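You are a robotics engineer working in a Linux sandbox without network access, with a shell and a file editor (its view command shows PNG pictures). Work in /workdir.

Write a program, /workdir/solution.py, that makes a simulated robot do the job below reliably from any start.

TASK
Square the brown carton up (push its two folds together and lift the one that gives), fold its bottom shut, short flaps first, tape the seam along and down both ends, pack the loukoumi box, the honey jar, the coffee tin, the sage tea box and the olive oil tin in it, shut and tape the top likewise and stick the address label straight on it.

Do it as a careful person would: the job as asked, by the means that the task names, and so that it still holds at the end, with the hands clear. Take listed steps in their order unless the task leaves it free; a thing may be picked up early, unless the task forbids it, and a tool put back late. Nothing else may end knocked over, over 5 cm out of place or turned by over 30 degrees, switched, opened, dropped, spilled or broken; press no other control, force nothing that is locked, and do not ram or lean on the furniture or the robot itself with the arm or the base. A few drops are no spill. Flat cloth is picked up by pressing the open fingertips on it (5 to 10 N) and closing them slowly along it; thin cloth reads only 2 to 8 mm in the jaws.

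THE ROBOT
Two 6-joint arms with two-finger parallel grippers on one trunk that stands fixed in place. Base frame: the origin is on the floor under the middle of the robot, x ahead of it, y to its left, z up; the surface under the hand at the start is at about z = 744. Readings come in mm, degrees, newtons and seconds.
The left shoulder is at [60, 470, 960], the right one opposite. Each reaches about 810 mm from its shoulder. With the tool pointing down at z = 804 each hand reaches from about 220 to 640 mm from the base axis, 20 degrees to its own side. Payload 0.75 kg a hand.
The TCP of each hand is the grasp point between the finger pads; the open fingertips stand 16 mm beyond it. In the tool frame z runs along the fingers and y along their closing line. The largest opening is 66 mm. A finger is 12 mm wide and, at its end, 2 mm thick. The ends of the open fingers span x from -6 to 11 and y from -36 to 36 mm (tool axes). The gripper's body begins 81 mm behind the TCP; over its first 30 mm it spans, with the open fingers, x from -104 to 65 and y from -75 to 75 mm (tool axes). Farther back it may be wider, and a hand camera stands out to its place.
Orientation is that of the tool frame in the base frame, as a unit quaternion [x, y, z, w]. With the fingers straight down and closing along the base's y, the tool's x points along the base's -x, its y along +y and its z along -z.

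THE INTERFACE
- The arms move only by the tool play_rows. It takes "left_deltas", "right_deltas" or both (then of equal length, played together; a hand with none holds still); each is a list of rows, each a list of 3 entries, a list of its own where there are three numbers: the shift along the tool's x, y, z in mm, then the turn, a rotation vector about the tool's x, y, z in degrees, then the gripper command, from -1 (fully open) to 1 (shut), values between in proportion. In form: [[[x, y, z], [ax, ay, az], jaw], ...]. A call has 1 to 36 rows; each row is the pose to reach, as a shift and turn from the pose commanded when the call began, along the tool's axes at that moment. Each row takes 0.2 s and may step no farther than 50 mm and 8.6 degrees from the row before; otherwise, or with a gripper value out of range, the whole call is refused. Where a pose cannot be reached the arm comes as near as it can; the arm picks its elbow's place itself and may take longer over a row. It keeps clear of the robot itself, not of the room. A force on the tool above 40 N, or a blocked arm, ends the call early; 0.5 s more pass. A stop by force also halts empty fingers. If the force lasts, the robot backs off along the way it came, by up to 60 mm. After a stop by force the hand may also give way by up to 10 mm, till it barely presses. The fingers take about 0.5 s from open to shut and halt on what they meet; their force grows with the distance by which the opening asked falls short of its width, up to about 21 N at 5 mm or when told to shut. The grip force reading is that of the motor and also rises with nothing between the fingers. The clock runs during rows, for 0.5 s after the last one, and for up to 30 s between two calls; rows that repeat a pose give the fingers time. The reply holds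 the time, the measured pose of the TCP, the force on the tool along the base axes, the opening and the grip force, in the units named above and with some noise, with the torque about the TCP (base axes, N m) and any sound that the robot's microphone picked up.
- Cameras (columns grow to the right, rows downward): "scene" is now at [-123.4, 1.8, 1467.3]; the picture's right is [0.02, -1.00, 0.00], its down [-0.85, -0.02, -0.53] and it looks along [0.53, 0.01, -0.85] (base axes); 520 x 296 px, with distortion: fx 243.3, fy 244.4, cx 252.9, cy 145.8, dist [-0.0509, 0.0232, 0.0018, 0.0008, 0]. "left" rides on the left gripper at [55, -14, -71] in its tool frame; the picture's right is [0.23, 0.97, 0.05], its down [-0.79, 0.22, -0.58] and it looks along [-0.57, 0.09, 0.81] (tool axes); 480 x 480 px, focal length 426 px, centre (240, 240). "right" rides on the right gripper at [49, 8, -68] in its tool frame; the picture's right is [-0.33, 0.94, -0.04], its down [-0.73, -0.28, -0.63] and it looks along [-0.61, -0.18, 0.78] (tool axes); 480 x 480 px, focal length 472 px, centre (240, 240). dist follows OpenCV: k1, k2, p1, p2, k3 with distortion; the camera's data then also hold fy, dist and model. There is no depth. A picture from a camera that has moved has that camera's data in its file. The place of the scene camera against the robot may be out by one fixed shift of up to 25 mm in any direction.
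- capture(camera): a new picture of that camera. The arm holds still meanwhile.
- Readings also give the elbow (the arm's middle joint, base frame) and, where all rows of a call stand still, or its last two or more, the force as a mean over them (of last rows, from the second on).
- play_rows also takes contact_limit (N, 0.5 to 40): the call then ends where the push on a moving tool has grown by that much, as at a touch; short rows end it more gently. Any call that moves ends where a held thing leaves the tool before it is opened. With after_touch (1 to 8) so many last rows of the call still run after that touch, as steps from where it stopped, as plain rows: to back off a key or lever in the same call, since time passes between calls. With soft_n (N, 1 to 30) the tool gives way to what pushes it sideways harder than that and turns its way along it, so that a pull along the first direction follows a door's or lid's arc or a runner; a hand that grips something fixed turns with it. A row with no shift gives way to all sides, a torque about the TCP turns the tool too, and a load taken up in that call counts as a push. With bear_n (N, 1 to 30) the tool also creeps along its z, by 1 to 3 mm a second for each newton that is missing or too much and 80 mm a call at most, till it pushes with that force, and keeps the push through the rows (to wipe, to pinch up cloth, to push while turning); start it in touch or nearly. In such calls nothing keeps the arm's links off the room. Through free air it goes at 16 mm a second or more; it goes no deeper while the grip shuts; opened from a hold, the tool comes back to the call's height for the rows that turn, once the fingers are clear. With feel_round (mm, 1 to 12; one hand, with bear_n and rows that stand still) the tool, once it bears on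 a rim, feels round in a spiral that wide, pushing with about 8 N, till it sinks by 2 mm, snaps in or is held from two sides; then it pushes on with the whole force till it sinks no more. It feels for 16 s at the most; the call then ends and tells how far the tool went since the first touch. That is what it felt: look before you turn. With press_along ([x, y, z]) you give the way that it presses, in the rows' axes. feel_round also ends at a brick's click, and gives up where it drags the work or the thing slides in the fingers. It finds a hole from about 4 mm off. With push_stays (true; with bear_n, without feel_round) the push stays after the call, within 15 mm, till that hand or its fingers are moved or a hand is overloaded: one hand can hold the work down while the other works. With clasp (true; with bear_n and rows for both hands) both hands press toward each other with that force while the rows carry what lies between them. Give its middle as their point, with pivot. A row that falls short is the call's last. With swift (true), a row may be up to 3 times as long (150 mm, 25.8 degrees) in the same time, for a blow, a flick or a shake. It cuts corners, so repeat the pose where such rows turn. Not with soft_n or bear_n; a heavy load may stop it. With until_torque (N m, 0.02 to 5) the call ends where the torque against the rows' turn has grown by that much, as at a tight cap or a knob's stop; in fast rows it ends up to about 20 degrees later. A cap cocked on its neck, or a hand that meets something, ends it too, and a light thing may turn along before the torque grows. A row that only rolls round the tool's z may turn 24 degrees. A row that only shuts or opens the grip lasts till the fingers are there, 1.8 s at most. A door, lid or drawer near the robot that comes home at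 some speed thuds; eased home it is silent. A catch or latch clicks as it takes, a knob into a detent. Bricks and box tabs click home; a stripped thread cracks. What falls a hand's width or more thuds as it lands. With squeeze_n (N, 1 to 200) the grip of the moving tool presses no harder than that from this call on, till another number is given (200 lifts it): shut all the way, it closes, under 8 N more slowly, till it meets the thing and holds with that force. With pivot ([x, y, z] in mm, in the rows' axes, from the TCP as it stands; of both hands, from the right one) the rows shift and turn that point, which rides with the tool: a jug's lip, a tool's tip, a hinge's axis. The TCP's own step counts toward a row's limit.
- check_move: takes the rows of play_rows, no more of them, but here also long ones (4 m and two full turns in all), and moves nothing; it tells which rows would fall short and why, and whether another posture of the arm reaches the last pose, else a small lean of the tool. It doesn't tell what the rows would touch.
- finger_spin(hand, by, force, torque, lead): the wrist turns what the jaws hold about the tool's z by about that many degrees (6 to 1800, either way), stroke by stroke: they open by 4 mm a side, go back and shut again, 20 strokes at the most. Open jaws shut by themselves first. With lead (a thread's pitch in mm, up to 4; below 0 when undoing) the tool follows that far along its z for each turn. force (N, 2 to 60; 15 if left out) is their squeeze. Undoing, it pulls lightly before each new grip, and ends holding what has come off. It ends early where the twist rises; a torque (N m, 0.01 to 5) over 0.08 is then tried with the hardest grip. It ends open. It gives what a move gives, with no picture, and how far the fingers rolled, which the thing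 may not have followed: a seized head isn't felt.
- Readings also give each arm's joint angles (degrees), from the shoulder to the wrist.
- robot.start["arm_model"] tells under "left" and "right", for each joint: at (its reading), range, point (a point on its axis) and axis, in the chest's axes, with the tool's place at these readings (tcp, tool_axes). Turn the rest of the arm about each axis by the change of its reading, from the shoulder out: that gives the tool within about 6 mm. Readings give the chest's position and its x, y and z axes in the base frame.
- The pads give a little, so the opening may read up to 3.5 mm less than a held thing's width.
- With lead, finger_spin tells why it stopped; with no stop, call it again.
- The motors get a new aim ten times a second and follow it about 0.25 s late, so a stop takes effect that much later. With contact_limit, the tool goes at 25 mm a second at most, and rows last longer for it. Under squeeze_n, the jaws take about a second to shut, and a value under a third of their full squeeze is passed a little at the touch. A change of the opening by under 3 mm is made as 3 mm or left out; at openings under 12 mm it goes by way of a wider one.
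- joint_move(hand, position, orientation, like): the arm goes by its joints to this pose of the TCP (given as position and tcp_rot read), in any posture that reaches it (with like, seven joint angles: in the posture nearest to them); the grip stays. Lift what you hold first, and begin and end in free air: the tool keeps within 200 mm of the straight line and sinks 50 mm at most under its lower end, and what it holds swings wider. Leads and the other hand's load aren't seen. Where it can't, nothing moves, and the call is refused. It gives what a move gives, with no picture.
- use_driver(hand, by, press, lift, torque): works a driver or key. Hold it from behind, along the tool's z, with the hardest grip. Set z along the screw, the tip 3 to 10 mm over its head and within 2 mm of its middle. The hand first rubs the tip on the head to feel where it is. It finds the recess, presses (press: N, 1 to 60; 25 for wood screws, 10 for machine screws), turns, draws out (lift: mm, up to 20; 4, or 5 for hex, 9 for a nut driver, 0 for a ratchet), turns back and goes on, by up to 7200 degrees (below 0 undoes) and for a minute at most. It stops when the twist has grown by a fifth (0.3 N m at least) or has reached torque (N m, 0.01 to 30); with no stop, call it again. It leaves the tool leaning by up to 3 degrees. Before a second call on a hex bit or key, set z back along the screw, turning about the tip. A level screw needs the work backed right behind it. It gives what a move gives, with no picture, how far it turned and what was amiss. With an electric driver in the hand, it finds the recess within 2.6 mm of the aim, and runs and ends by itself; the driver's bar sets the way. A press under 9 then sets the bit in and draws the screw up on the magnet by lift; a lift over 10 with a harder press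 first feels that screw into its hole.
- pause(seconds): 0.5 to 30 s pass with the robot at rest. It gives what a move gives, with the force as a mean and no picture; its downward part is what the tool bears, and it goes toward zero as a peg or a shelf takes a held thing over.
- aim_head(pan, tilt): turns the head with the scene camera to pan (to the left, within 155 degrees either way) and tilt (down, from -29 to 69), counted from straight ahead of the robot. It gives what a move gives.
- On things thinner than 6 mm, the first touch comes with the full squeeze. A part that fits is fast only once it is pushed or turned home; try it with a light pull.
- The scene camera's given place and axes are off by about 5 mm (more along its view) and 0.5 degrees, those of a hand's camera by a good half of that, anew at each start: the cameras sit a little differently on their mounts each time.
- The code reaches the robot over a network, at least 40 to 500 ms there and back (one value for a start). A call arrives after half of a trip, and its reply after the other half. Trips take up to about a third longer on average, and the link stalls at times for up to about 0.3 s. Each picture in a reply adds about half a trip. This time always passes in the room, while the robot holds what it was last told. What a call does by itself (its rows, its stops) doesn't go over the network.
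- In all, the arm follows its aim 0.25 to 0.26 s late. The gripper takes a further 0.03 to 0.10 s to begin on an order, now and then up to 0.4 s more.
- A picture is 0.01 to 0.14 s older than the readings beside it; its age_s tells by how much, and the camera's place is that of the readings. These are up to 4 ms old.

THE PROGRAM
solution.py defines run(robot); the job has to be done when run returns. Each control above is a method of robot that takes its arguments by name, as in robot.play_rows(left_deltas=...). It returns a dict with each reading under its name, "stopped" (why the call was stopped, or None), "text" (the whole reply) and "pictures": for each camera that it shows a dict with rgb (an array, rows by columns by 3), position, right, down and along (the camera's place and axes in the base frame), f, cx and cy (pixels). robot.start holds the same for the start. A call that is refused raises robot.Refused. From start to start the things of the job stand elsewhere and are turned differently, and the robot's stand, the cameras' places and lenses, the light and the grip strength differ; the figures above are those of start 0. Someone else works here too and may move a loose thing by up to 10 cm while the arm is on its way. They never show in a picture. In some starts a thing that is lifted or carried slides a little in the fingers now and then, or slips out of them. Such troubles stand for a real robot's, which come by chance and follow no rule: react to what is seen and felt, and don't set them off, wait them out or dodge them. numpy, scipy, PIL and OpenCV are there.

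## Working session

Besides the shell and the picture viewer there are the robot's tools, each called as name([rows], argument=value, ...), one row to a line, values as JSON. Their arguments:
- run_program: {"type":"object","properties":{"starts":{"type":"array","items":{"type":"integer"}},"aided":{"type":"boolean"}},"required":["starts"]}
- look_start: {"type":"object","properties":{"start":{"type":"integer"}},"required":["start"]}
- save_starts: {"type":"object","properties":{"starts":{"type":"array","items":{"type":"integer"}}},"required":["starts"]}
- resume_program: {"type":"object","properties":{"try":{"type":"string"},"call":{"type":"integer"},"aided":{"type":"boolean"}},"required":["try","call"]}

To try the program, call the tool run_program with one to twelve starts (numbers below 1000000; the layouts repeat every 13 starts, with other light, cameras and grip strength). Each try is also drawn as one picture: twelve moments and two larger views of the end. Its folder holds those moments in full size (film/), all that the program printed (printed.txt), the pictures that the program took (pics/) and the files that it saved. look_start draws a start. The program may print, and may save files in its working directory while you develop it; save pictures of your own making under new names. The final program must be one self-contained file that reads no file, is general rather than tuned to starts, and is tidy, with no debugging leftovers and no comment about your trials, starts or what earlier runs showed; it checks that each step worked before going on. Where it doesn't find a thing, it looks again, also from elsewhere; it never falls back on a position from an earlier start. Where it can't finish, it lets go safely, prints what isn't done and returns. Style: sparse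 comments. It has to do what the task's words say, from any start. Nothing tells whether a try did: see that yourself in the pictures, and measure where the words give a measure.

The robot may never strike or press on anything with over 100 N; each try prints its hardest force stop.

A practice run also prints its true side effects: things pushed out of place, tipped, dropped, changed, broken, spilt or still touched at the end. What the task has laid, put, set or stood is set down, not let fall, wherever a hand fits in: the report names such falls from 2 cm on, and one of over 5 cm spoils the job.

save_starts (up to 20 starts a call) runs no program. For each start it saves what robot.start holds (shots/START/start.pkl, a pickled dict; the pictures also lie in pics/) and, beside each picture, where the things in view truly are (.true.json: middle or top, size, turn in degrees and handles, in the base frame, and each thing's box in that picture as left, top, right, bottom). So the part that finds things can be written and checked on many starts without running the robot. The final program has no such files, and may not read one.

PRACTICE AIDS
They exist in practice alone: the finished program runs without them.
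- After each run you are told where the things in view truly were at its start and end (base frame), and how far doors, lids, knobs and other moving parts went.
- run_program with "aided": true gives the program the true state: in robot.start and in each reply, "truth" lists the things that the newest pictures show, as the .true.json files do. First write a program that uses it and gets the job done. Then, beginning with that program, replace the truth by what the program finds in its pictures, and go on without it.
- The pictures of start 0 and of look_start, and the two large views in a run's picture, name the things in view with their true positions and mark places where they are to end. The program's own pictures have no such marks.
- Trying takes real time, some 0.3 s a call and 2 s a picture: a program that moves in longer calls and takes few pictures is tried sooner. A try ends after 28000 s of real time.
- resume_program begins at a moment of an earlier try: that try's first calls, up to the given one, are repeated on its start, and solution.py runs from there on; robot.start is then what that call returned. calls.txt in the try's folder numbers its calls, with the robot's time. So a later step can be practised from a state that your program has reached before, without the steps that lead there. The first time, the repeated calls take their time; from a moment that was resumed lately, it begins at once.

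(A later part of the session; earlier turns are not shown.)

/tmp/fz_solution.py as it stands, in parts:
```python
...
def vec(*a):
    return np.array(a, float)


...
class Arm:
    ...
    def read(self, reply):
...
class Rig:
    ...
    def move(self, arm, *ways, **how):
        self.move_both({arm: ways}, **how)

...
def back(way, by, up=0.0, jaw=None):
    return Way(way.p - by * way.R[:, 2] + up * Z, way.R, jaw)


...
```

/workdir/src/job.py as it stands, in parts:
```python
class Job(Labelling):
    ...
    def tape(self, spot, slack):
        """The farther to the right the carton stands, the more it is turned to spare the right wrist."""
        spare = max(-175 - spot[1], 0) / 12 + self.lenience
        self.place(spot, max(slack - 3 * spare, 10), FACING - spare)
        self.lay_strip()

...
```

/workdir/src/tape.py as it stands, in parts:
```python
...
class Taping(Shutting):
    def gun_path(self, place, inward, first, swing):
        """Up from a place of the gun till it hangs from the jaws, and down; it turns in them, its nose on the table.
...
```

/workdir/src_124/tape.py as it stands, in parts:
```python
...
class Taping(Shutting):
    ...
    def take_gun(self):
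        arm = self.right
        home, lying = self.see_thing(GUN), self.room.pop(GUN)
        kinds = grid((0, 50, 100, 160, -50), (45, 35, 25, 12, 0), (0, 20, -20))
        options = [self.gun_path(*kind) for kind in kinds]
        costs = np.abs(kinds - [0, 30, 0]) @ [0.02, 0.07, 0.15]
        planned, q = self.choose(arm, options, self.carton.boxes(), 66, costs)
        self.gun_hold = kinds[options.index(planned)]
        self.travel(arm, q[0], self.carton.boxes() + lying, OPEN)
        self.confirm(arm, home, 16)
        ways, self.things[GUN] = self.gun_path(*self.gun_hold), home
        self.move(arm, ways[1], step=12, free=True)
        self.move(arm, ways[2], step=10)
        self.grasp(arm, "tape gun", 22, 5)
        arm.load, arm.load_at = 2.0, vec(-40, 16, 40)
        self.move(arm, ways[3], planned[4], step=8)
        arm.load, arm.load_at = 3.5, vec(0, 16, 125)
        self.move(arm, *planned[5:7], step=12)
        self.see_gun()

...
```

```bash
cd /workdir && wc -l src/*.py && cat src/tape.py
```

```text
   148 src/calib.py
   113 src/carton.py
   178 src/dev.py
    96 src/dev0.py
   325 src/fit.py
   238 src/job.py
   149 src/kin.py
   122 src/label.py
   216 src/motion.py
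   195 src/pack.py
   243 src/plan.py
   146 src/shut.py
   315 src/sight.py
   140 src/square.py
   161 src/tape.py
   125 src/turn.py
  2910 total


# ---------------------------------------------------------------- taping

class Taping(Shutting):
    def gun_path(self, place, inward, first, swing):
        """Up from a place of the gun till it hangs from the jaws, and down; it turns in them, its nose on the table.

        The jaws cannot hold it out far, so on the way down its nose skims the table as it tilts."""
        p, R = self.gun or hanging(*USUAL_HANG)
        nose = vec(*place.p[:2], self.table) + gun_axes(place) @ (HANDLE - 29 * Z) + turn_z(place.yaw) @ vec(200, 0, 29)
        near = inward * unit((shoulder("right") - place.p) * [1, 1, 0])
        hold, tip = vec(-186 - first / 3, 0, 8 - first / 11), (p + R @ NOSE)[[2, 0]]
        up = ((85, 0, 0, first, 0), (40, 0, 0, first, 0), (0, 0, 0, first, 0), (80, 0, 0, (first + 45) / 2, swing / 2),
              (156, 0, 0, 45, swing), (206, 0, .4, 28, swing), (246, 0, 1, 0, swing))
        down = [(norm(tip) * cosd(slant) + gap - (HANDLE + hold)[2], norm(tip) * sind(slant) - 175, share,
                 slant + heading(tip), swing)
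                for slant, gap, share in ((18, 30, .6), (21, 6, .5), (30, 1, .4), (39, -3, .3))]
        return [Way(nose + turn_z(place.yaw + turn) @ (hold + vec(-draw, 0, height)) + share * near,
                    leaning(tilt, place.yaw + turn, place.toppled))
                for height, draw, share, tilt, turn in (*up, *down, (95, 22, .15, (first + 50) / 2, swing / 2))]

    def tip_gun(self, gun):
        """Tips a gun that has come to stand on its edge back onto its plate."""
        arm, R, boxes = self.right, gun_axes(gun), self.carton.boxes()
        hub, standing = gun.p + R @ vec(35, 8.5, 0), self.room.pop(GUN)
        options = [[tip_at(hub + out * R[:, 2] + up * Z, leaning(tilt, heading(-R[:, 2]) + skew, roll))
                    for out, up in ((60, 110), (60, 30), (26, 30), (-25, 48), (-25, 110))]
                   for tilt, skew, roll in product((20, 35), (0, 40, -40), range(0, 360, 45))]
        ways = self.approach(arm, options, [boxes + standing] * 2 + [boxes] * 3, jaw_for(14))
        self.moved.add(GUN)
        self.move(arm, *ways, step=7)
        expect(self.see_thing(GUN).toppled % 180 == 0, "the tape gun still stands on its edge")

    def take_gun(self):
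        """A gun that has slipped out is taken up where it lies, but still goes back to the place it had."""
        if self.see_thing(GUN).toppled % 180:
            self.tip_gun(self.things[GUN])
        arm, gun, lying = self.right, self.things[GUN], self.room.pop(GUN)
        home = self.gun_home or gun
        turn = wrap(gun.yaw + gun.toppled - home.yaw)
        swings, turns = ((0, 20, -20, 45, -45), (turn % 360, turn % -360)) if gun.toppled else ((0, 20, -20), [turn])
        kinds, options = grid((0, 50, 100, 160, -50), (45, 35, 25, 12, 0), swings, turns), []
        for *hold, turn in kinds:
            stops = [home.at(home.p, home.yaw + share * turn) for share in (0.75, 0.5, 0.25, 0) if self.gun_home]
            options.append(self.gun_path(gun, *hold)[:7] + [self.gun_path(stop, *hold)[6] for stop in stops]
                           + self.gun_path(home, *hold)[7:])
        costs = np.abs(kinds[:, :3] - [0, 30, 0]) @ [0.02, 0.07, 0.15]
        planned, q = self.choose(arm, options, self.carton.boxes(), 66, costs)
        self.gun_hold = kinds[options.index(planned), :3]
        self.travel(arm, q[0], self.carton.boxes() + lying, OPEN)
        self.confirm(arm, gun, 16)
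        ways, self.things[GUN] = self.gun_path(self.things[GUN], *self.gun_hold), gun
        self.move(arm, ways[1], step=12, free=True)
        self.move(arm, ways[2], step=10)
        self.grasp(arm, "tape gun", 22, 5)
        arm.load, arm.load_at, self.gun_home = 2.0, vec(-40, 16, 40), home
        self.move(arm, ways[3], planned[4], step=8)
        arm.load, arm.load_at = 3.5, vec(0, 16, 125)
        self.move(arm, *planned[5:-5], step=12)
        self.see_gun()

    def gun_way(self, roller, lean, toward, push=NO_PUSH):
        """The roller at this place, its axis level, the handle leaning toward a heading."""
        p, R = self.gun
        go = turn_z(toward)[:, 0]
        axis = np.cross(Z, go)
        tool = rot(axis, lean) @ np.column_stack([-Z, -go, axis]) @ R.T
        self.right.push_at = p + R @ ROLLER
        return Way(roller - tool @ self.right.push_at, tool, push=push)

    def swing_gun(self, roller, lean):
        """Brings the roller over the carton with the gun hanging all the way."""
        (p, R), aim, c = self.gun, self.right.aim, self.carton
        nose, _, axis = (aim.R @ R).T
        go = unit(np.cross(axis, Z))
        now = np.r_[aim.p + aim.R @ (p + R @ ROLLER), np.degrees(np.arctan2(-nose @ go, -nose[2])), heading(go)]
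        goal = np.r_[roller, lean, now[4] + wrap(c.yaw - now[4])]
        vias = [goal + np.r_[c.R @ vec(s, 10, n), -less, 0]
                for s, n, less in product((170, 230), (0, -50, -100), (10, 25))]
        options = [[self.gun_way(g[:3], *g[3:]) for leg in ((now, via), (via, goal)) for g in np.linspace(*leg, 6)[1:]]
                   for via in vias]
        ways, _ = self.choose(self.right, options, c.boxes(), least=-8, here=True)
        self.move(self.right, *ways, step=18, turn=4, free=True)

    def put_gun_back(self):
        arm, home, nearer = self.right, self.gun_home, vec(0, 60, 120, 200)
        self.move(arm, self.gun_path(home, *self.gun_hold)[6], step=14, turn=4)
        with suppress(Trouble):
            self.see_gun()
        options = [self.gun_path(home, *self.gun_hold + by * X)[7:] for by in nearer]
        ways, _ = self.choose(arm, options, costs=0.05 * nearer, room=-np.inf, least=-np.inf, here=True)
        self.move(arm, *ways[:2], step=12, turn=3)
        arm.load, arm.load_at, rest = 2.0, vec(-40, 16, 40), self.gun_path(home, *self.gun_hold)[2]
        self.move(arm, *ways[2:], back(rest, 0, 2), step=8)
        arm.load, arm.push_at, arm.held = 0.0, np.zeros(3), []
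        self.things[GUN], self.gun, self.gun_home = home, None, None
        self.jaws(arm, OPEN)
        self.move(arm, back(rest, 0, 100))
        self.see_thing(GUN)

    def hold_seam(self):
        c, arm = self.carton, self.left
        kinds = grid((45, 60, 68), (0, 12, 25), (0, 180))
        options = [[tip_at(c.middle + (55 + up) * Z - (90 - 33 * sind(skew)) * c.R[:, 0],
                           leaning(tilt, c.yaw + skew, roll), push=-push * Z)
                    for up, push in ((80, 0), (40, 0), (0, 4), (0, 12))] for tilt, skew, roll in kinds]
        shut = c.folded(90, 90, 90)
        boxes = [c.boxes(), [], [], touched(shut.boxes(), 60)]
        ways = self.approach(arm, options, boxes, OPEN, costs=0.25 * kinds[:, 1], room=8, least=-2)
        self.check_carton()
        self.move(arm, *ways, step=8)
        self.carton = shut
        c = self.see_carton()
        expect(abs((arm.tip - c.middle) @ c.across) < 20, "the left hand does not hold both flaps down")

    def lay_strip(self):
        """Tape from beyond the seam's middle to its right end and down that wall."""
        self.take_gun()
        self.hold_seam()
        c, arm = self.carton, self.right
        a, top = c.R[:, 0], c.middle + 64.5 * Z
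        self.swing_gun(top - 40 * a + 35 * Z, 38)
        self.see_gun()

        def way(s, z, lean, down=0, against=0):
            return self.gun_way(top + s * a + z * Z, lean, c.yaw, -down * Z - against * a)

        def roll(*steps):
            self.move(arm, *[way(*step) for step in steps], step=6, turn=4)

        leans = vec(88, 85, 82, 79)
        options = [[way(128, -1, 52), way(134, -26, lean), way(120, -60, lean)] for lean in leans]
        ways, _ = self.choose(arm, options, costs=88 - leans, mate=False, here=True)
        lean, level, wall = leans[options.index(ways)], 0, 134
        roll((-40, 4, 38))
        for s in (-40, -40, -38, 0, 122):
            roll((s, level, 37.2 - s / 54, 7))
            level -= np.clip(1.3 * (arm.aim.p - arm.p)[2], -1, 3) * (s < 100)
        self.spy()
        roll((128, level / 2 - 1, 52, 4, 1), (137, -8, 74, 1, 1), (139, -26, lean, 1))
        for z in (-26, -28, -39, -50, -60):
            roll((wall, z, lean, 1, 6.5))
            wall -= np.clip(1.3 * (arm.aim.p - arm.p) @ a, -1, 6)
        self.debug(lean, wall, level)
        self.spy()
        roll((160, -59, lean - 5), (175, -60, 30), (235, -45, 15))
        self.move(self.left, back(self.left.aim, 0, 15), back(self.left.aim, 40, 80))
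        self.put_gun_back()
        self.check_strip()

    def check_strip(self):
        c = self.carton
        self.face(self.right, c.middle + c.R @ vec(300, -200, 0), c.middle + c.R @ vec(80, -45, 0), c.boxes())
        self.see_carton()
        patches = [(range(s, s + 40, 3), [-52.5], side * np.arange(5, 11)) for s in (-20, 65) for side in (1, -1)]
        patches.append(([124], range(-33, -20, 2), range(-8, 9, 2)))
        warmth = [self.contrast(grid(s, z, n), grid(s, z, (-62, -54, -46, 46, 54, 62)), [1, -0.5, 0])
                  for s, z, n in patches]
        self.debug(100 * vec(*warmth))
        expect(min(warmth) > 0.035, "the tape does not lie along the seam and down the end")
```

```bash
cd /workdir && cat src/plan.py && cat e2.py && cat dl
```

```text
# ---------------------------------------------------------------- planning

class Box:
    def __init__(self, p, R, size, touch=0.0):
        """touch: how far up from their tips the fingers may meet it."""
        self.p, self.R, self.half, self.touch = np.asarray(p, float), R, np.asarray(size, float) / 2, touch

    def rim(self):
        return self.p + (grid((-1, -.5, 0, .5, 1), (-1, 0, 1), [0]) * self.half) @ self.R.T


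def touched(boxes, depth=15.0):
    return [Box(b.p, b.R, 2 * b.half, depth) for b in boxes]


def distance(p, boxes):
    return np.min([np.linalg.norm(np.maximum(np.abs((p - b.p) @ b.R) - b.half, 0), axis=-1) for b in boxes], 0)


PLATFORM = Box((-150, 0, 730), np.eye(3), (670, 1470, 266))    # with the margin that the robot keeps from it
STRIDE = vec(.6, .6, .5, .2, .25, .15)                          # checks for each degree that a joint turns
FINGER_LEVELS = vec(1, 8, 16, 25, 36, 48, 61, 78)
PALM = [(x, y, -86, 14) for x in (-10, 10) for y in (-62, -38, -13, 13, 38, 62)] + \
       [(x, y, z, 17) for x, z in ((-91, -112), (-72, -120)) for y in (-9, 9)] + \
       [(-48, 0, -125, 14), (-10, 0, -116, 32), (0, 0, -155, 36), (0, 0, -200, 30)]


def hand_balls(arm, width):
    """Balls that fill the hand and its load: tool-frame centre, radius and distance from the fingertips."""
    balls = []
    for h in FINGER_LEVELS:
        r, wide = min(1 + 0.15 * h, 10), 22 if h > 70 else 6 + 0.35 * h
        balls += [(2 + x * (wide - r), y * (width / 2 + 0.1 * min(h, 61) + r), TIP - h, r, h)
                  for x in (-1, 1) for y in (-1, 1)]
    lens = arm.mount[0] - 11 * arm.mount[1][:, 2]
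    rest = PALM + [(*lens, 15), (lens[0] - 20, lens[1], -86, 8)] + list(arm.held)
    return np.array(balls + [(*b, 999) for b in rest])


def arm_balls(arm, q, width):
    balls = hand_balls(arm, width)
    elbow, wrist, p, R = chain(arm.name, q)
    t = np.linspace(0.12, 1, 8)[:, None]
    elbow, wrist = elbow[..., None, :], wrist[..., None, :]
    centres = np.concatenate([p[..., None, :] + balls[:, :3] @ np.swapaxes(R, -1, -2), wrist + t * (elbow - wrist),
                              elbow + t[:6:2] * (shoulder(arm.name) - elbow)], -2)
    return centres + arm.trim[6:9], np.r_[balls[:, 3], [30] * 7, [45] * 4], np.r_[balls[:, 4], [999] * 11]


def leaning(tilt, toward, roll=0):
    """Tool axes: fingers tilted from straight down toward a heading, camera below them when not rolled."""
    return turn_z(toward) @ turn_y(180 - tilt) @ turn_z(roll)


def back(way, by, up=0.0, jaw=None):
    return Way(way.p - by * way.R[:, 2] + up * Z, way.R, jaw)


class Planner(Rig):
    leeway, lenience, whim, mishaps = 6.0, 0.0, 0.0, ()

    def __init__(self, robot):
        super().__init__(robot)
        self.table, self.room = None, {}
        self.random = np.random.default_rng(0)

    def other(self, arm):
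        return self.left if arm is self.right else self.right

    def obstacles(self):
        return sum(self.room.values(), [PLATFORM])

    def clearance(self, arm, q, boxes=(), width=None, mate=None):
        """The least gap between the arm at the postures q and the room, these boxes and the other arm."""
        (c, as_read), r, level = arm_balls(arm, np.array([q, q - arm.trim[:6]]), arm.width if width is None else width)
        c, as_read = np.float32([c, as_read - arm.trim[6:9]])    # the robot avoids its body by its readings
        gap = (c[..., 2] - r - self.table)[..., level > 30].min(-1)
        for centres, b in [(as_read, PLATFORM), *product([c], [*self.obstacles(), *boxes])]:
            d = np.abs((centres - b.p.astype(np.float32)) @ b.R.astype(np.float32)) - b.half.astype(np.float32)
            out = np.maximum(d, 0)
            d = np.sqrt(np.einsum("...i,...i", out, out)) - r
            gap = np.minimum(gap, d[..., level > b.touch].min(-1))
        if mate is not False:
            other = self.other(arm)
            mate_q, mate_width = mate or (other.aim_q, other.width)
            k, s, _ = arm_balls(other, mate_q, mate_width)
            c, r, k, s = c[..., 8:, :], r[8:], k[..., 8:, :].astype(np.float32), s[8:]
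            d = (c * c).sum(-1)[..., None] + (k * k).sum(-1)[..., None, :] - 2 * c @ np.swapaxes(k, -1, -2)
            gap = np.minimum(gap, ((np.sqrt(np.abs(d)) - s).min(-1) - r).min(-1) - 12)
        return gap

    def choose(self, arm, options, boxes=(), width=None, costs=0.0, room=15.0, least=2.0, mate=None, here=False):
        """The best of several paths of equal length, and its postures.

        boxes may hold one list for each waypoint; with here, the path goes on from the arm's present posture."""
        expect(options, f"there is no place for the {arm.name} hand")
        p, R = np.array([[w.p for w in o] for o in options]), np.array([[w.R for w in o] for o in options])
        q = postures(arm.name, p - arm.trim[6:9], R)
        run = np.concatenate([np.broadcast_to(arm.aim_q, q[:, :, :1].shape), q], 2)
        steps = np.abs(np.diff(run, axis=2)).max(-1)
        slack, bent, elbow = margin(q - arm.trim[:6]).min(-1), np.abs(q[..., 4]).min(-1), q[..., 2].min(-1)
        score = 0.5 * np.minimum(slack - 10, 0) + 0.3 * np.minimum(bent - 25, 0) + 0.3 * np.minimum(elbow - 50, 0)
        score -= costs + 0.01 * steps.sum(-1) + 0.01 * np.abs(q[..., 3]).max(-1)
        score -= self.whim * self.random.exponential(size=len(options))
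        score[(slack < 2.5) | (bent < 8) | (steps[..., 0 if here else 1:].max(-1, initial=0) > 75)] = -np.inf
        order = np.argsort(-score, axis=None)
        score, q = score.ravel(), q.reshape(-1, *q.shape[2:])
        order, best, nearest = order[np.isfinite(score[order])], (-np.inf, None), -np.inf
        for first in range(0, len(order), 40):
            batch = order[first:first + 40]
            if score[batch[0]] <= best[0]:
                break
            if len(boxes) and isinstance(boxes[0], list):
                mates = [mate and (np.atleast_2d(mate[0])[min(k, len(np.atleast_2d(mate[0])) - 1)], mate[1])
                         for k in range(len(boxes))]
                gap = np.min([self.clearance(arm, q[batch, k], b, width, mates[k]) for k, b in enumerate(boxes)], 0)
            else:
                gap = self.clearance(arm, q[batch], boxes, width, mate).min(-1)
            total = np.where(gap >= least - self.lenience, score[batch] + np.minimum(gap - room, 0), -np.inf)
            nearest = max(nearest, gap.max())
            if total.max() > best[0]:
                best = total.max(), batch[total.argmax()], gap[total.argmax()]
        if best[1] is None:
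            raise Trouble(f"there is no room for the {arm.name} hand ({nearest:.0f} mm)")
        self.rating = best[0], best[2]
        return options[best[1] % len(options)], q[best[1]]

    def route(self, arm, goal, boxes, width):
        """Postures that lead to the goal without a collision."""
        ends = np.array([arm.aim_q, goal])
        gaps = self.clearance(arm, ends, boxes, width)

        def advance(a, b, room):
            """The last free posture on the straight way from a to b."""
            path = np.linspace(a, b, int(np.abs(b - a) @ STRIDE) + 2)
            need = np.minimum(room, (gaps - 2 + room / 20 * np.abs(path[:, None] - ends) @ STRIDE).min(1))
            twist = np.cumsum(np.abs(path[:, 4]) < 10) * abs(path[1, 3] - path[0, 3])
            for k in range(0, len(path), 40):
                bad = (self.clearance(arm, path[k:k + 40], boxes, width) < need[k:k + 40]) | (twist[k:k + 40] > 18)
                if bad.any():
                    return path[max(k + bad.argmax() - 4, 0)]
            return b

        def shortened(path, room):
            path = [path[0], *[q for a, b in zip(path, path[1:]) for q in np.linspace(a, b, 4)[1:]]]
            kept = [0]
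            while kept[-1] < len(path) - 1:
                kept.append(next((k for k in range(len(path) - 1, kept[-1] + 1, -1)
                                  if advance(path[kept[-1]], path[k], room) is path[k]), kept[-1] + 1))
            return [path[k] for k in kept]

        for room, patience in ((25.0, 60), (14.0, 100), (6.0, 2000)):
            if advance(arm.aim_q, goal, room) is goal:
                return list(ends)
            trees = [[ends[0]]], [[ends[1]]]
            for n in range(patience):
                share = np.clip(self.random.random() + 0.25 * self.random.normal(size=6), 0, 1)
                detour = self.random.normal((-6, -18, 0, 0, 0, 0), (15, 15, 18, 25, 30, 25))
                aim = ends[0] + (goal - ends[0]) * share + min(0.4 + n / 30, 1.6) * detour
                aim = np.clip(aim, LIMITS[:, 0] + 8, LIMITS[:, 1] - 8)
                for tree in trees[::1 if n % 2 else -1]:
                    branch = min(tree, key=lambda b: norm((b[-1] - aim) * STRIDE))
                    aim = advance(branch[-1], aim, room)
                    tree.append(branch + [aim])
                if trees[0][-1][-1] is trees[1][-1][-1]:
                    return shortened(shortened(trees[1][-1] + trees[0][-1][-2::-1], room)[::-1], room)
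        raise Trouble(f"there is no free way for the {arm.name} arm")

    def travel(self, arm, goal, boxes=(), jaw=None, pace=1.0):
        """Goes to a posture by the joints, around what is in the way."""
        self.resume(arm)
        jaw = arm.aim.jaw if jaw is None else jaw
        corners = self.route(arm, goal, boxes, max(arm.width, 33 * (1 - jaw)))
        rows = [(arm.aim, arm.aim_q, arm.trail, arm.sent)]
        for a, b in zip(corners, corners[1:]):
            _, _, p, R = chain(arm.name, np.linspace(a, b, 21))
            turn = max(norm(logm(u.T @ v)) for u, v in zip(R, R[1:]))
            shift = np.linalg.norm(np.diff(p, axis=0), axis=1).max()
            n = max(20 * shift / 35, 20 * turn / 5.8, np.abs(b - a).max() / 9)
            for q in np.linspace(a, b, int(n / pace) + 2)[1:]:
                _, _, p, R = chain(arm.name, q)
                way = Way(p + arm.trim[6:9], R, jaw)
                trail = np.clip(rows[-1][2] + (q - rows[-1][1]) / 0.15, -1, 1)
                rows.append((way, q, trail, arm.command(q, way, trail)))
        self.play({arm: rows}, {})
        if np.abs(arm.true_q - goal).max() > 30 or norm(arm.p - arm.aim.p) > 8 or norm(logm(arm.R.T @ arm.aim.R)) > 2.5:
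            self.jump(arm, arm.aim.p, arm.aim.R, goal)
        arm.learn(0.5)

    def approach(self, arm, options, boxes=(), jaw=None, least=2.0, **how):
        """Chooses a path, if need be one that grazes something, and goes to its beginning; gives the rest of it."""
        width = None if jaw is None else 33 * (1 - jaw)
        try:
            ways, q = self.choose(arm, options, boxes, width, least=least, **how)
        except Trouble:
            ways, q = self.choose(arm, options, boxes, width, least=least - self.leeway, **how)
        self.travel(arm, q[0], boxes[0] if len(boxes) and isinstance(boxes[0], list) else boxes, jaw)
        return ways[1:]

    def withdraw(self, arm, boxes):
        """Backs the hand straight out of whatever it is in."""
        paths, aim = [], arm.aim
        for rise, swerve in [(90, 0), *product((66, 45, 20, 0, -9), (0, 30, -30))]:
            out = sind(rise) * Z - cosd(rise) * turn_z(swerve) @ aim.R[:, 2]
            ways, gaps = [], [self.clearance(arm, arm.aim_q, boxes)]
            while gaps[-1] < 25 and len(ways) < 16:
                way = Way(aim.p + 14 * len(gaps) * out, aim.R)
                q = arm.solve(way.p, way.R, arm.aim_q, 2)
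                if q is None:
                    break
                ways.append(way)
                gaps.append(self.clearance(arm, q, boxes))
            paths.append((sum(np.minimum(gaps, 3) - 3) + min(gaps[-1], 25) - abs(swerve) / 3, ways))
        self.move(arm, *max(paths, key=lambda path: path[0])[1], step=10)

    def start_both(self, plans, boxes, jaw):
        """Brings both hands to the beginnings of their paths; gives the rest of these."""
        for arm, (_, q) in plans.items():
            if self.clearance(arm, q[0]) < min(15, self.clearance(arm, q[0], mate=False)) and arm is self.left:
                self.park(self.right, boxes)
            self.travel(arm, q[0], boxes, jaw)
        return {arm: ways[1:] for arm, (ways, _) in plans.items()}

    def park(self, arm, boxes=(), jaw=None):
        home = Way(vec(330, 480 * arm.side, 1040), DOWN)
        if norm(arm.aim.p - home.p) > 1:
            self.approach(arm, [[home]], boxes, jaw)

    def face(self, arm, eye, target, boxes=()):
        """Points the hand's camera at the target from about this place."""
        options, costs = [], []
        inward = unit((shoulder(arm.name) - eye) * [1, 1, 0])
        for shift in (0, 40, 80, 130, 200):
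            for rise in (0, 50, -50):
                at = eye + shift * inward + rise * Z
                for roll in range(0, 360, 20):
                    R = frame(target - at, x=vec(.3, .9, .1)) @ turn_z(roll) @ arm.mount[1].T
                    options.append([Way(at - R @ arm.mount[0], R)])
                    costs.append(0.15 * (shift + abs(rise)))
        self.approach(arm, options, boxes, None if arm.held else OPEN, costs=np.array(costs), room=35, least=15)
        return arm
def drops(g,ks):
    a=g.right
    for k in ks:
        g.attempt(g.take_gun)
        W=g.gun_path(g.gun_home,*g.gun_hold)
        g.move(a,*W[6:k+1],step=12,turn=3)
        g.jaws(a,jaw_for(30),5);a.load=0
        g.let_go();g.look();log('DROP',k,fresh().get(GUN))
        g.attempt(g.take_gun)
        g.put_gun_back();log('BACK',fresh().get(GUN))
    return g
def main(robot):
    return drops(restore(robot,'127_start209',159),(8,9,6,10,8))
#!/bin/bash
cd /workdir; date; ./lg $1 | grep -e DROP -e BACK -e TROUBLE -e FAIL -e PRINT -e '^ T .*None' -e '^ conf' -e '!!' -e ' end ' | sed "s/{'name': 'red tape gun', //; s/'size[^]]*\], //; s/'foot_top.*//" | cut -c1-150
```

```bash
cd /workdir && cat ed.py && python3 - <<'E'
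from ed import *
f='src/tape.py'
s=open(f).read()
a='''                for height, draw, share, tilt, turn in (*up, *down, (95, 22, .15, (first + 50) / 2, swing / 2))]'''
b='''                for height, draw, share, tilt, turn in (*up, *down)]'''
assert a in s
s=s.replace(a,b)
a='''                for slant, gap, share in ((18, 30, .6), (21, 6, .5), (30, 1, .4), (39, -3, .3))]
'''
b=a+'''        down += [(95, 22, .15, (first + 50) / 2, swing / 2), (2, 0, 0, first, 0)]
'''
s=s.replace(a,b)
s=s.replace('planned[5:-5]','planned[5:-6]')
a='''        arm.load, arm.load_at, rest = 2.0, vec(-40, 16, 40), self.gun_path(home, *self.gun_hold)[2]
        self.move(arm, *ways[2:], back(rest, 0, 2), step=8)
'''
b='''        arm.load, arm.load_at = 2.0, vec(-40, 16, 40)
        self.move(arm, *ways[2:], step=8)
'''
assert a in s
s=s.replace(a,b)
s=s.replace('self.move(arm, back(rest, 0, 100))','self.move(arm, back(ways[-1], 0, 98))')
open(f,'w').write(s)
E
diff src/tape.py src_124/tape.py | head -120; ./mk e2.py
```

```text
def sub(f,a,b,n=1):
    s=open('/workdir/src/'+f+'.py').read();assert a in s,(f,a);open('/workdir/src/'+f+'.py','w').write(s.replace(a,b,n))
def put(f,text):
    """replaces the def of that name (method or function)"""
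    import re
    s=open('/workdir/src/'+f+'.py').read();text=text.strip('\n')+'\n'
    ind,name=re.match(r'( *)def (\w+)',text).groups()
    m=re.search(rf'^{ind}def {name}\(.*\n(?:\n*{ind} .*\n)*',s,re.M);assert m,name
    open('/workdir/src/'+f+'.py','w').write(s[:m.start()]+text+s[m.end():])
def cut(f,name):
    import re
    s=open('/workdir/src/'+f+'.py').read();m=re.search(rf'^( *)def {name}\(.*\n(?:\n*\1 .*\n)*\n?',s,re.M);open('/workdir/src/'+f+'.py','w').write(s[:m.start()]+s[m.end():])
6,7c6,7
<     def gun_path(self, place, inward, first, swing):
<         """Up from a place of the gun till it hangs from the jaws, and down; it turns in them, its nose on the table.
---
>     def gun_path(self, inward, first, swing):
>         """Up from the gun's place till it hangs from the jaws, and down; it turns in them, its nose on the table.
10,12c10,12
<         p, R = self.gun or hanging(*USUAL_HANG)
<         nose = vec(*place.p[:2], self.table) + gun_axes(place) @ (HANDLE - 29 * Z) + turn_z(place.yaw) @ vec(200, 0, 29)
<         near = inward * unit((shoulder("right") - place.p) * [1, 1, 0])
---
>         home, (p, R) = self.things[GUN], self.gun or hanging(*USUAL_HANG)
>         nose = vec(*home.p[:2], self.table) + turn_z(home.yaw) @ (HANDLE + 200 * X)
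>         near = inward * unit((shoulder("right") - home.p) * [1, 1, 0])
19,34c19,21
<         down += [(95, 22, .15, (first + 50) / 2, swing / 2), (2, 0, 0, first, 0)]
<         return [Way(nose + turn_z(place.yaw + turn) @ (hold + vec(-draw, 0, height)) + share * near,
<                     leaning(tilt, place.yaw + turn, place.toppled))
<                 for height, draw, share, tilt, turn in (*up, *down)]
< 
<     def tip_gun(self, gun):
<         """Tips a gun that has come to stand on its edge back onto its plate."""
<         arm, R, boxes = self.right, gun_axes(gun), self.carton.boxes()
<         hub, standing = gun.p + R @ vec(35, 8.5, 0), self.room.pop(GUN)
<         options = [[tip_at(hub + out * R[:, 2] + up * Z, leaning(tilt, heading(-R[:, 2]) + skew, roll))
<                     for out, up in ((60, 110), (60, 30), (26, 30), (-25, 48), (-25, 110))]
<                    for tilt, skew, roll in product((20, 35), (0, 40, -40), range(0, 360, 45))]
<         ways = self.approach(arm, options, [boxes + standing] * 2 + [boxes] * 3, jaw_for(14))
<         self.moved.add(GUN)
<         self.move(arm, *ways, step=7)
<         expect(self.see_thing(GUN).toppled % 180 == 0, "the tape gun still stands on its edge")
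---
>         return [Way(nose + turn_z(home.yaw + turn) @ (hold + vec(-draw, 0, height)) + share * near,
>                     leaning(tilt, home.yaw + turn))
>                 for height, draw, share, tilt, turn in (*up, *down, (95, 22, .15, (first + 50) / 2, swing / 2))]
37,49c24,28
<         """A gun that has slipped out is taken up where it lies, but still goes back to the place it had."""
<         if self.see_thing(GUN).toppled % 180:
<             self.tip_gun(self.things[GUN])
<         arm, gun, lying = self.right, self.things[GUN], self.room.pop(GUN)
<         home = self.gun_home or gun
<         turn = wrap(gun.yaw + gun.toppled - home.yaw)
<         swings, turns = ((0, 20, -20, 45, -45), (turn % 360, turn % -360)) if gun.toppled else ((0, 20, -20), [turn])
<         kinds, options = grid((0, 50, 100, 160, -50), (45, 35, 25, 12, 0), swings, turns), []
<         for *hold, turn in kinds:
<             stops = [home.at(home.p, home.yaw + share * turn) for share in (0.75, 0.5, 0.25, 0) if self.gun_home]
<             options.append(self.gun_path(gun, *hold)[:7] + [self.gun_path(stop, *hold)[6] for stop in stops]
<                            + self.gun_path(home, *hold)[7:])
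<         costs = np.abs(kinds[:, :3] - [0, 30, 0]) @ [0.02, 0.07, 0.15]
---
>         arm = self.right
>         home, lying = self.see_thing(GUN), self.room.pop(GUN)
>         kinds = grid((0, 50, 100, 160, -50), (45, 35, 25, 12, 0), (0, 20, -20))
>         options = [self.gun_path(*kind) for kind in kinds]
>         costs = np.abs(kinds - [0, 30, 0]) @ [0.02, 0.07, 0.15]
51c30
<         self.gun_hold = kinds[options.index(planned), :3]
---
>         self.gun_hold = kinds[options.index(planned)]
53,54c32,33
<         self.confirm(arm, gun, 16)
<         ways, self.things[GUN] = self.gun_path(self.things[GUN], *self.gun_hold), gun
---
>         self.confirm(arm, home, 16)
>         ways, self.things[GUN] = self.gun_path(*self.gun_hold), home
58c37
<         arm.load, arm.load_at, self.gun_home = 2.0, vec(-40, 16, 40), home
---
>         arm.load, arm.load_at = 2.0, vec(-40, 16, 40)
61c40
<         self.move(arm, *planned[5:-6], step=12)
---
>         self.move(arm, *planned[5:7], step=12)
88,89c67,68
<         arm, home, nearer = self.right, self.gun_home, vec(0, 60, 120, 200)
<         self.move(arm, self.gun_path(home, *self.gun_hold)[6], step=14, turn=4)
---
>         arm, nearer = self.right, vec(0, 60, 120, 200)
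>         self.move(arm, self.gun_path(*self.gun_hold)[6], step=14, turn=4)
92c71
<         options = [self.gun_path(home, *self.gun_hold + by * X)[7:] for by in nearer]
---
>         options = [self.gun_path(*self.gun_hold + by * X)[7:] for by in nearer]
95,98c74,76
<         arm.load, arm.load_at = 2.0, vec(-40, 16, 40)
<         self.move(arm, *ways[2:], step=8)
<         arm.load, arm.push_at, arm.held = 0.0, np.zeros(3), []
<         self.things[GUN], self.gun, self.gun_home = home, None, None
---
>         arm.load, arm.load_at, rest = 2.0, vec(-40, 16, 40), self.gun_path(*self.gun_hold)[2]
>         self.move(arm, *ways[2:], back(rest, 0, 2), step=8)
>         arm.load, arm.push_at, arm.held, self.gun = 0.0, np.zeros(3), [], None
100c78
<         self.move(arm, back(ways[-1], 0, 98))
---
>         self.move(arm, back(rest, 0, 100))
```

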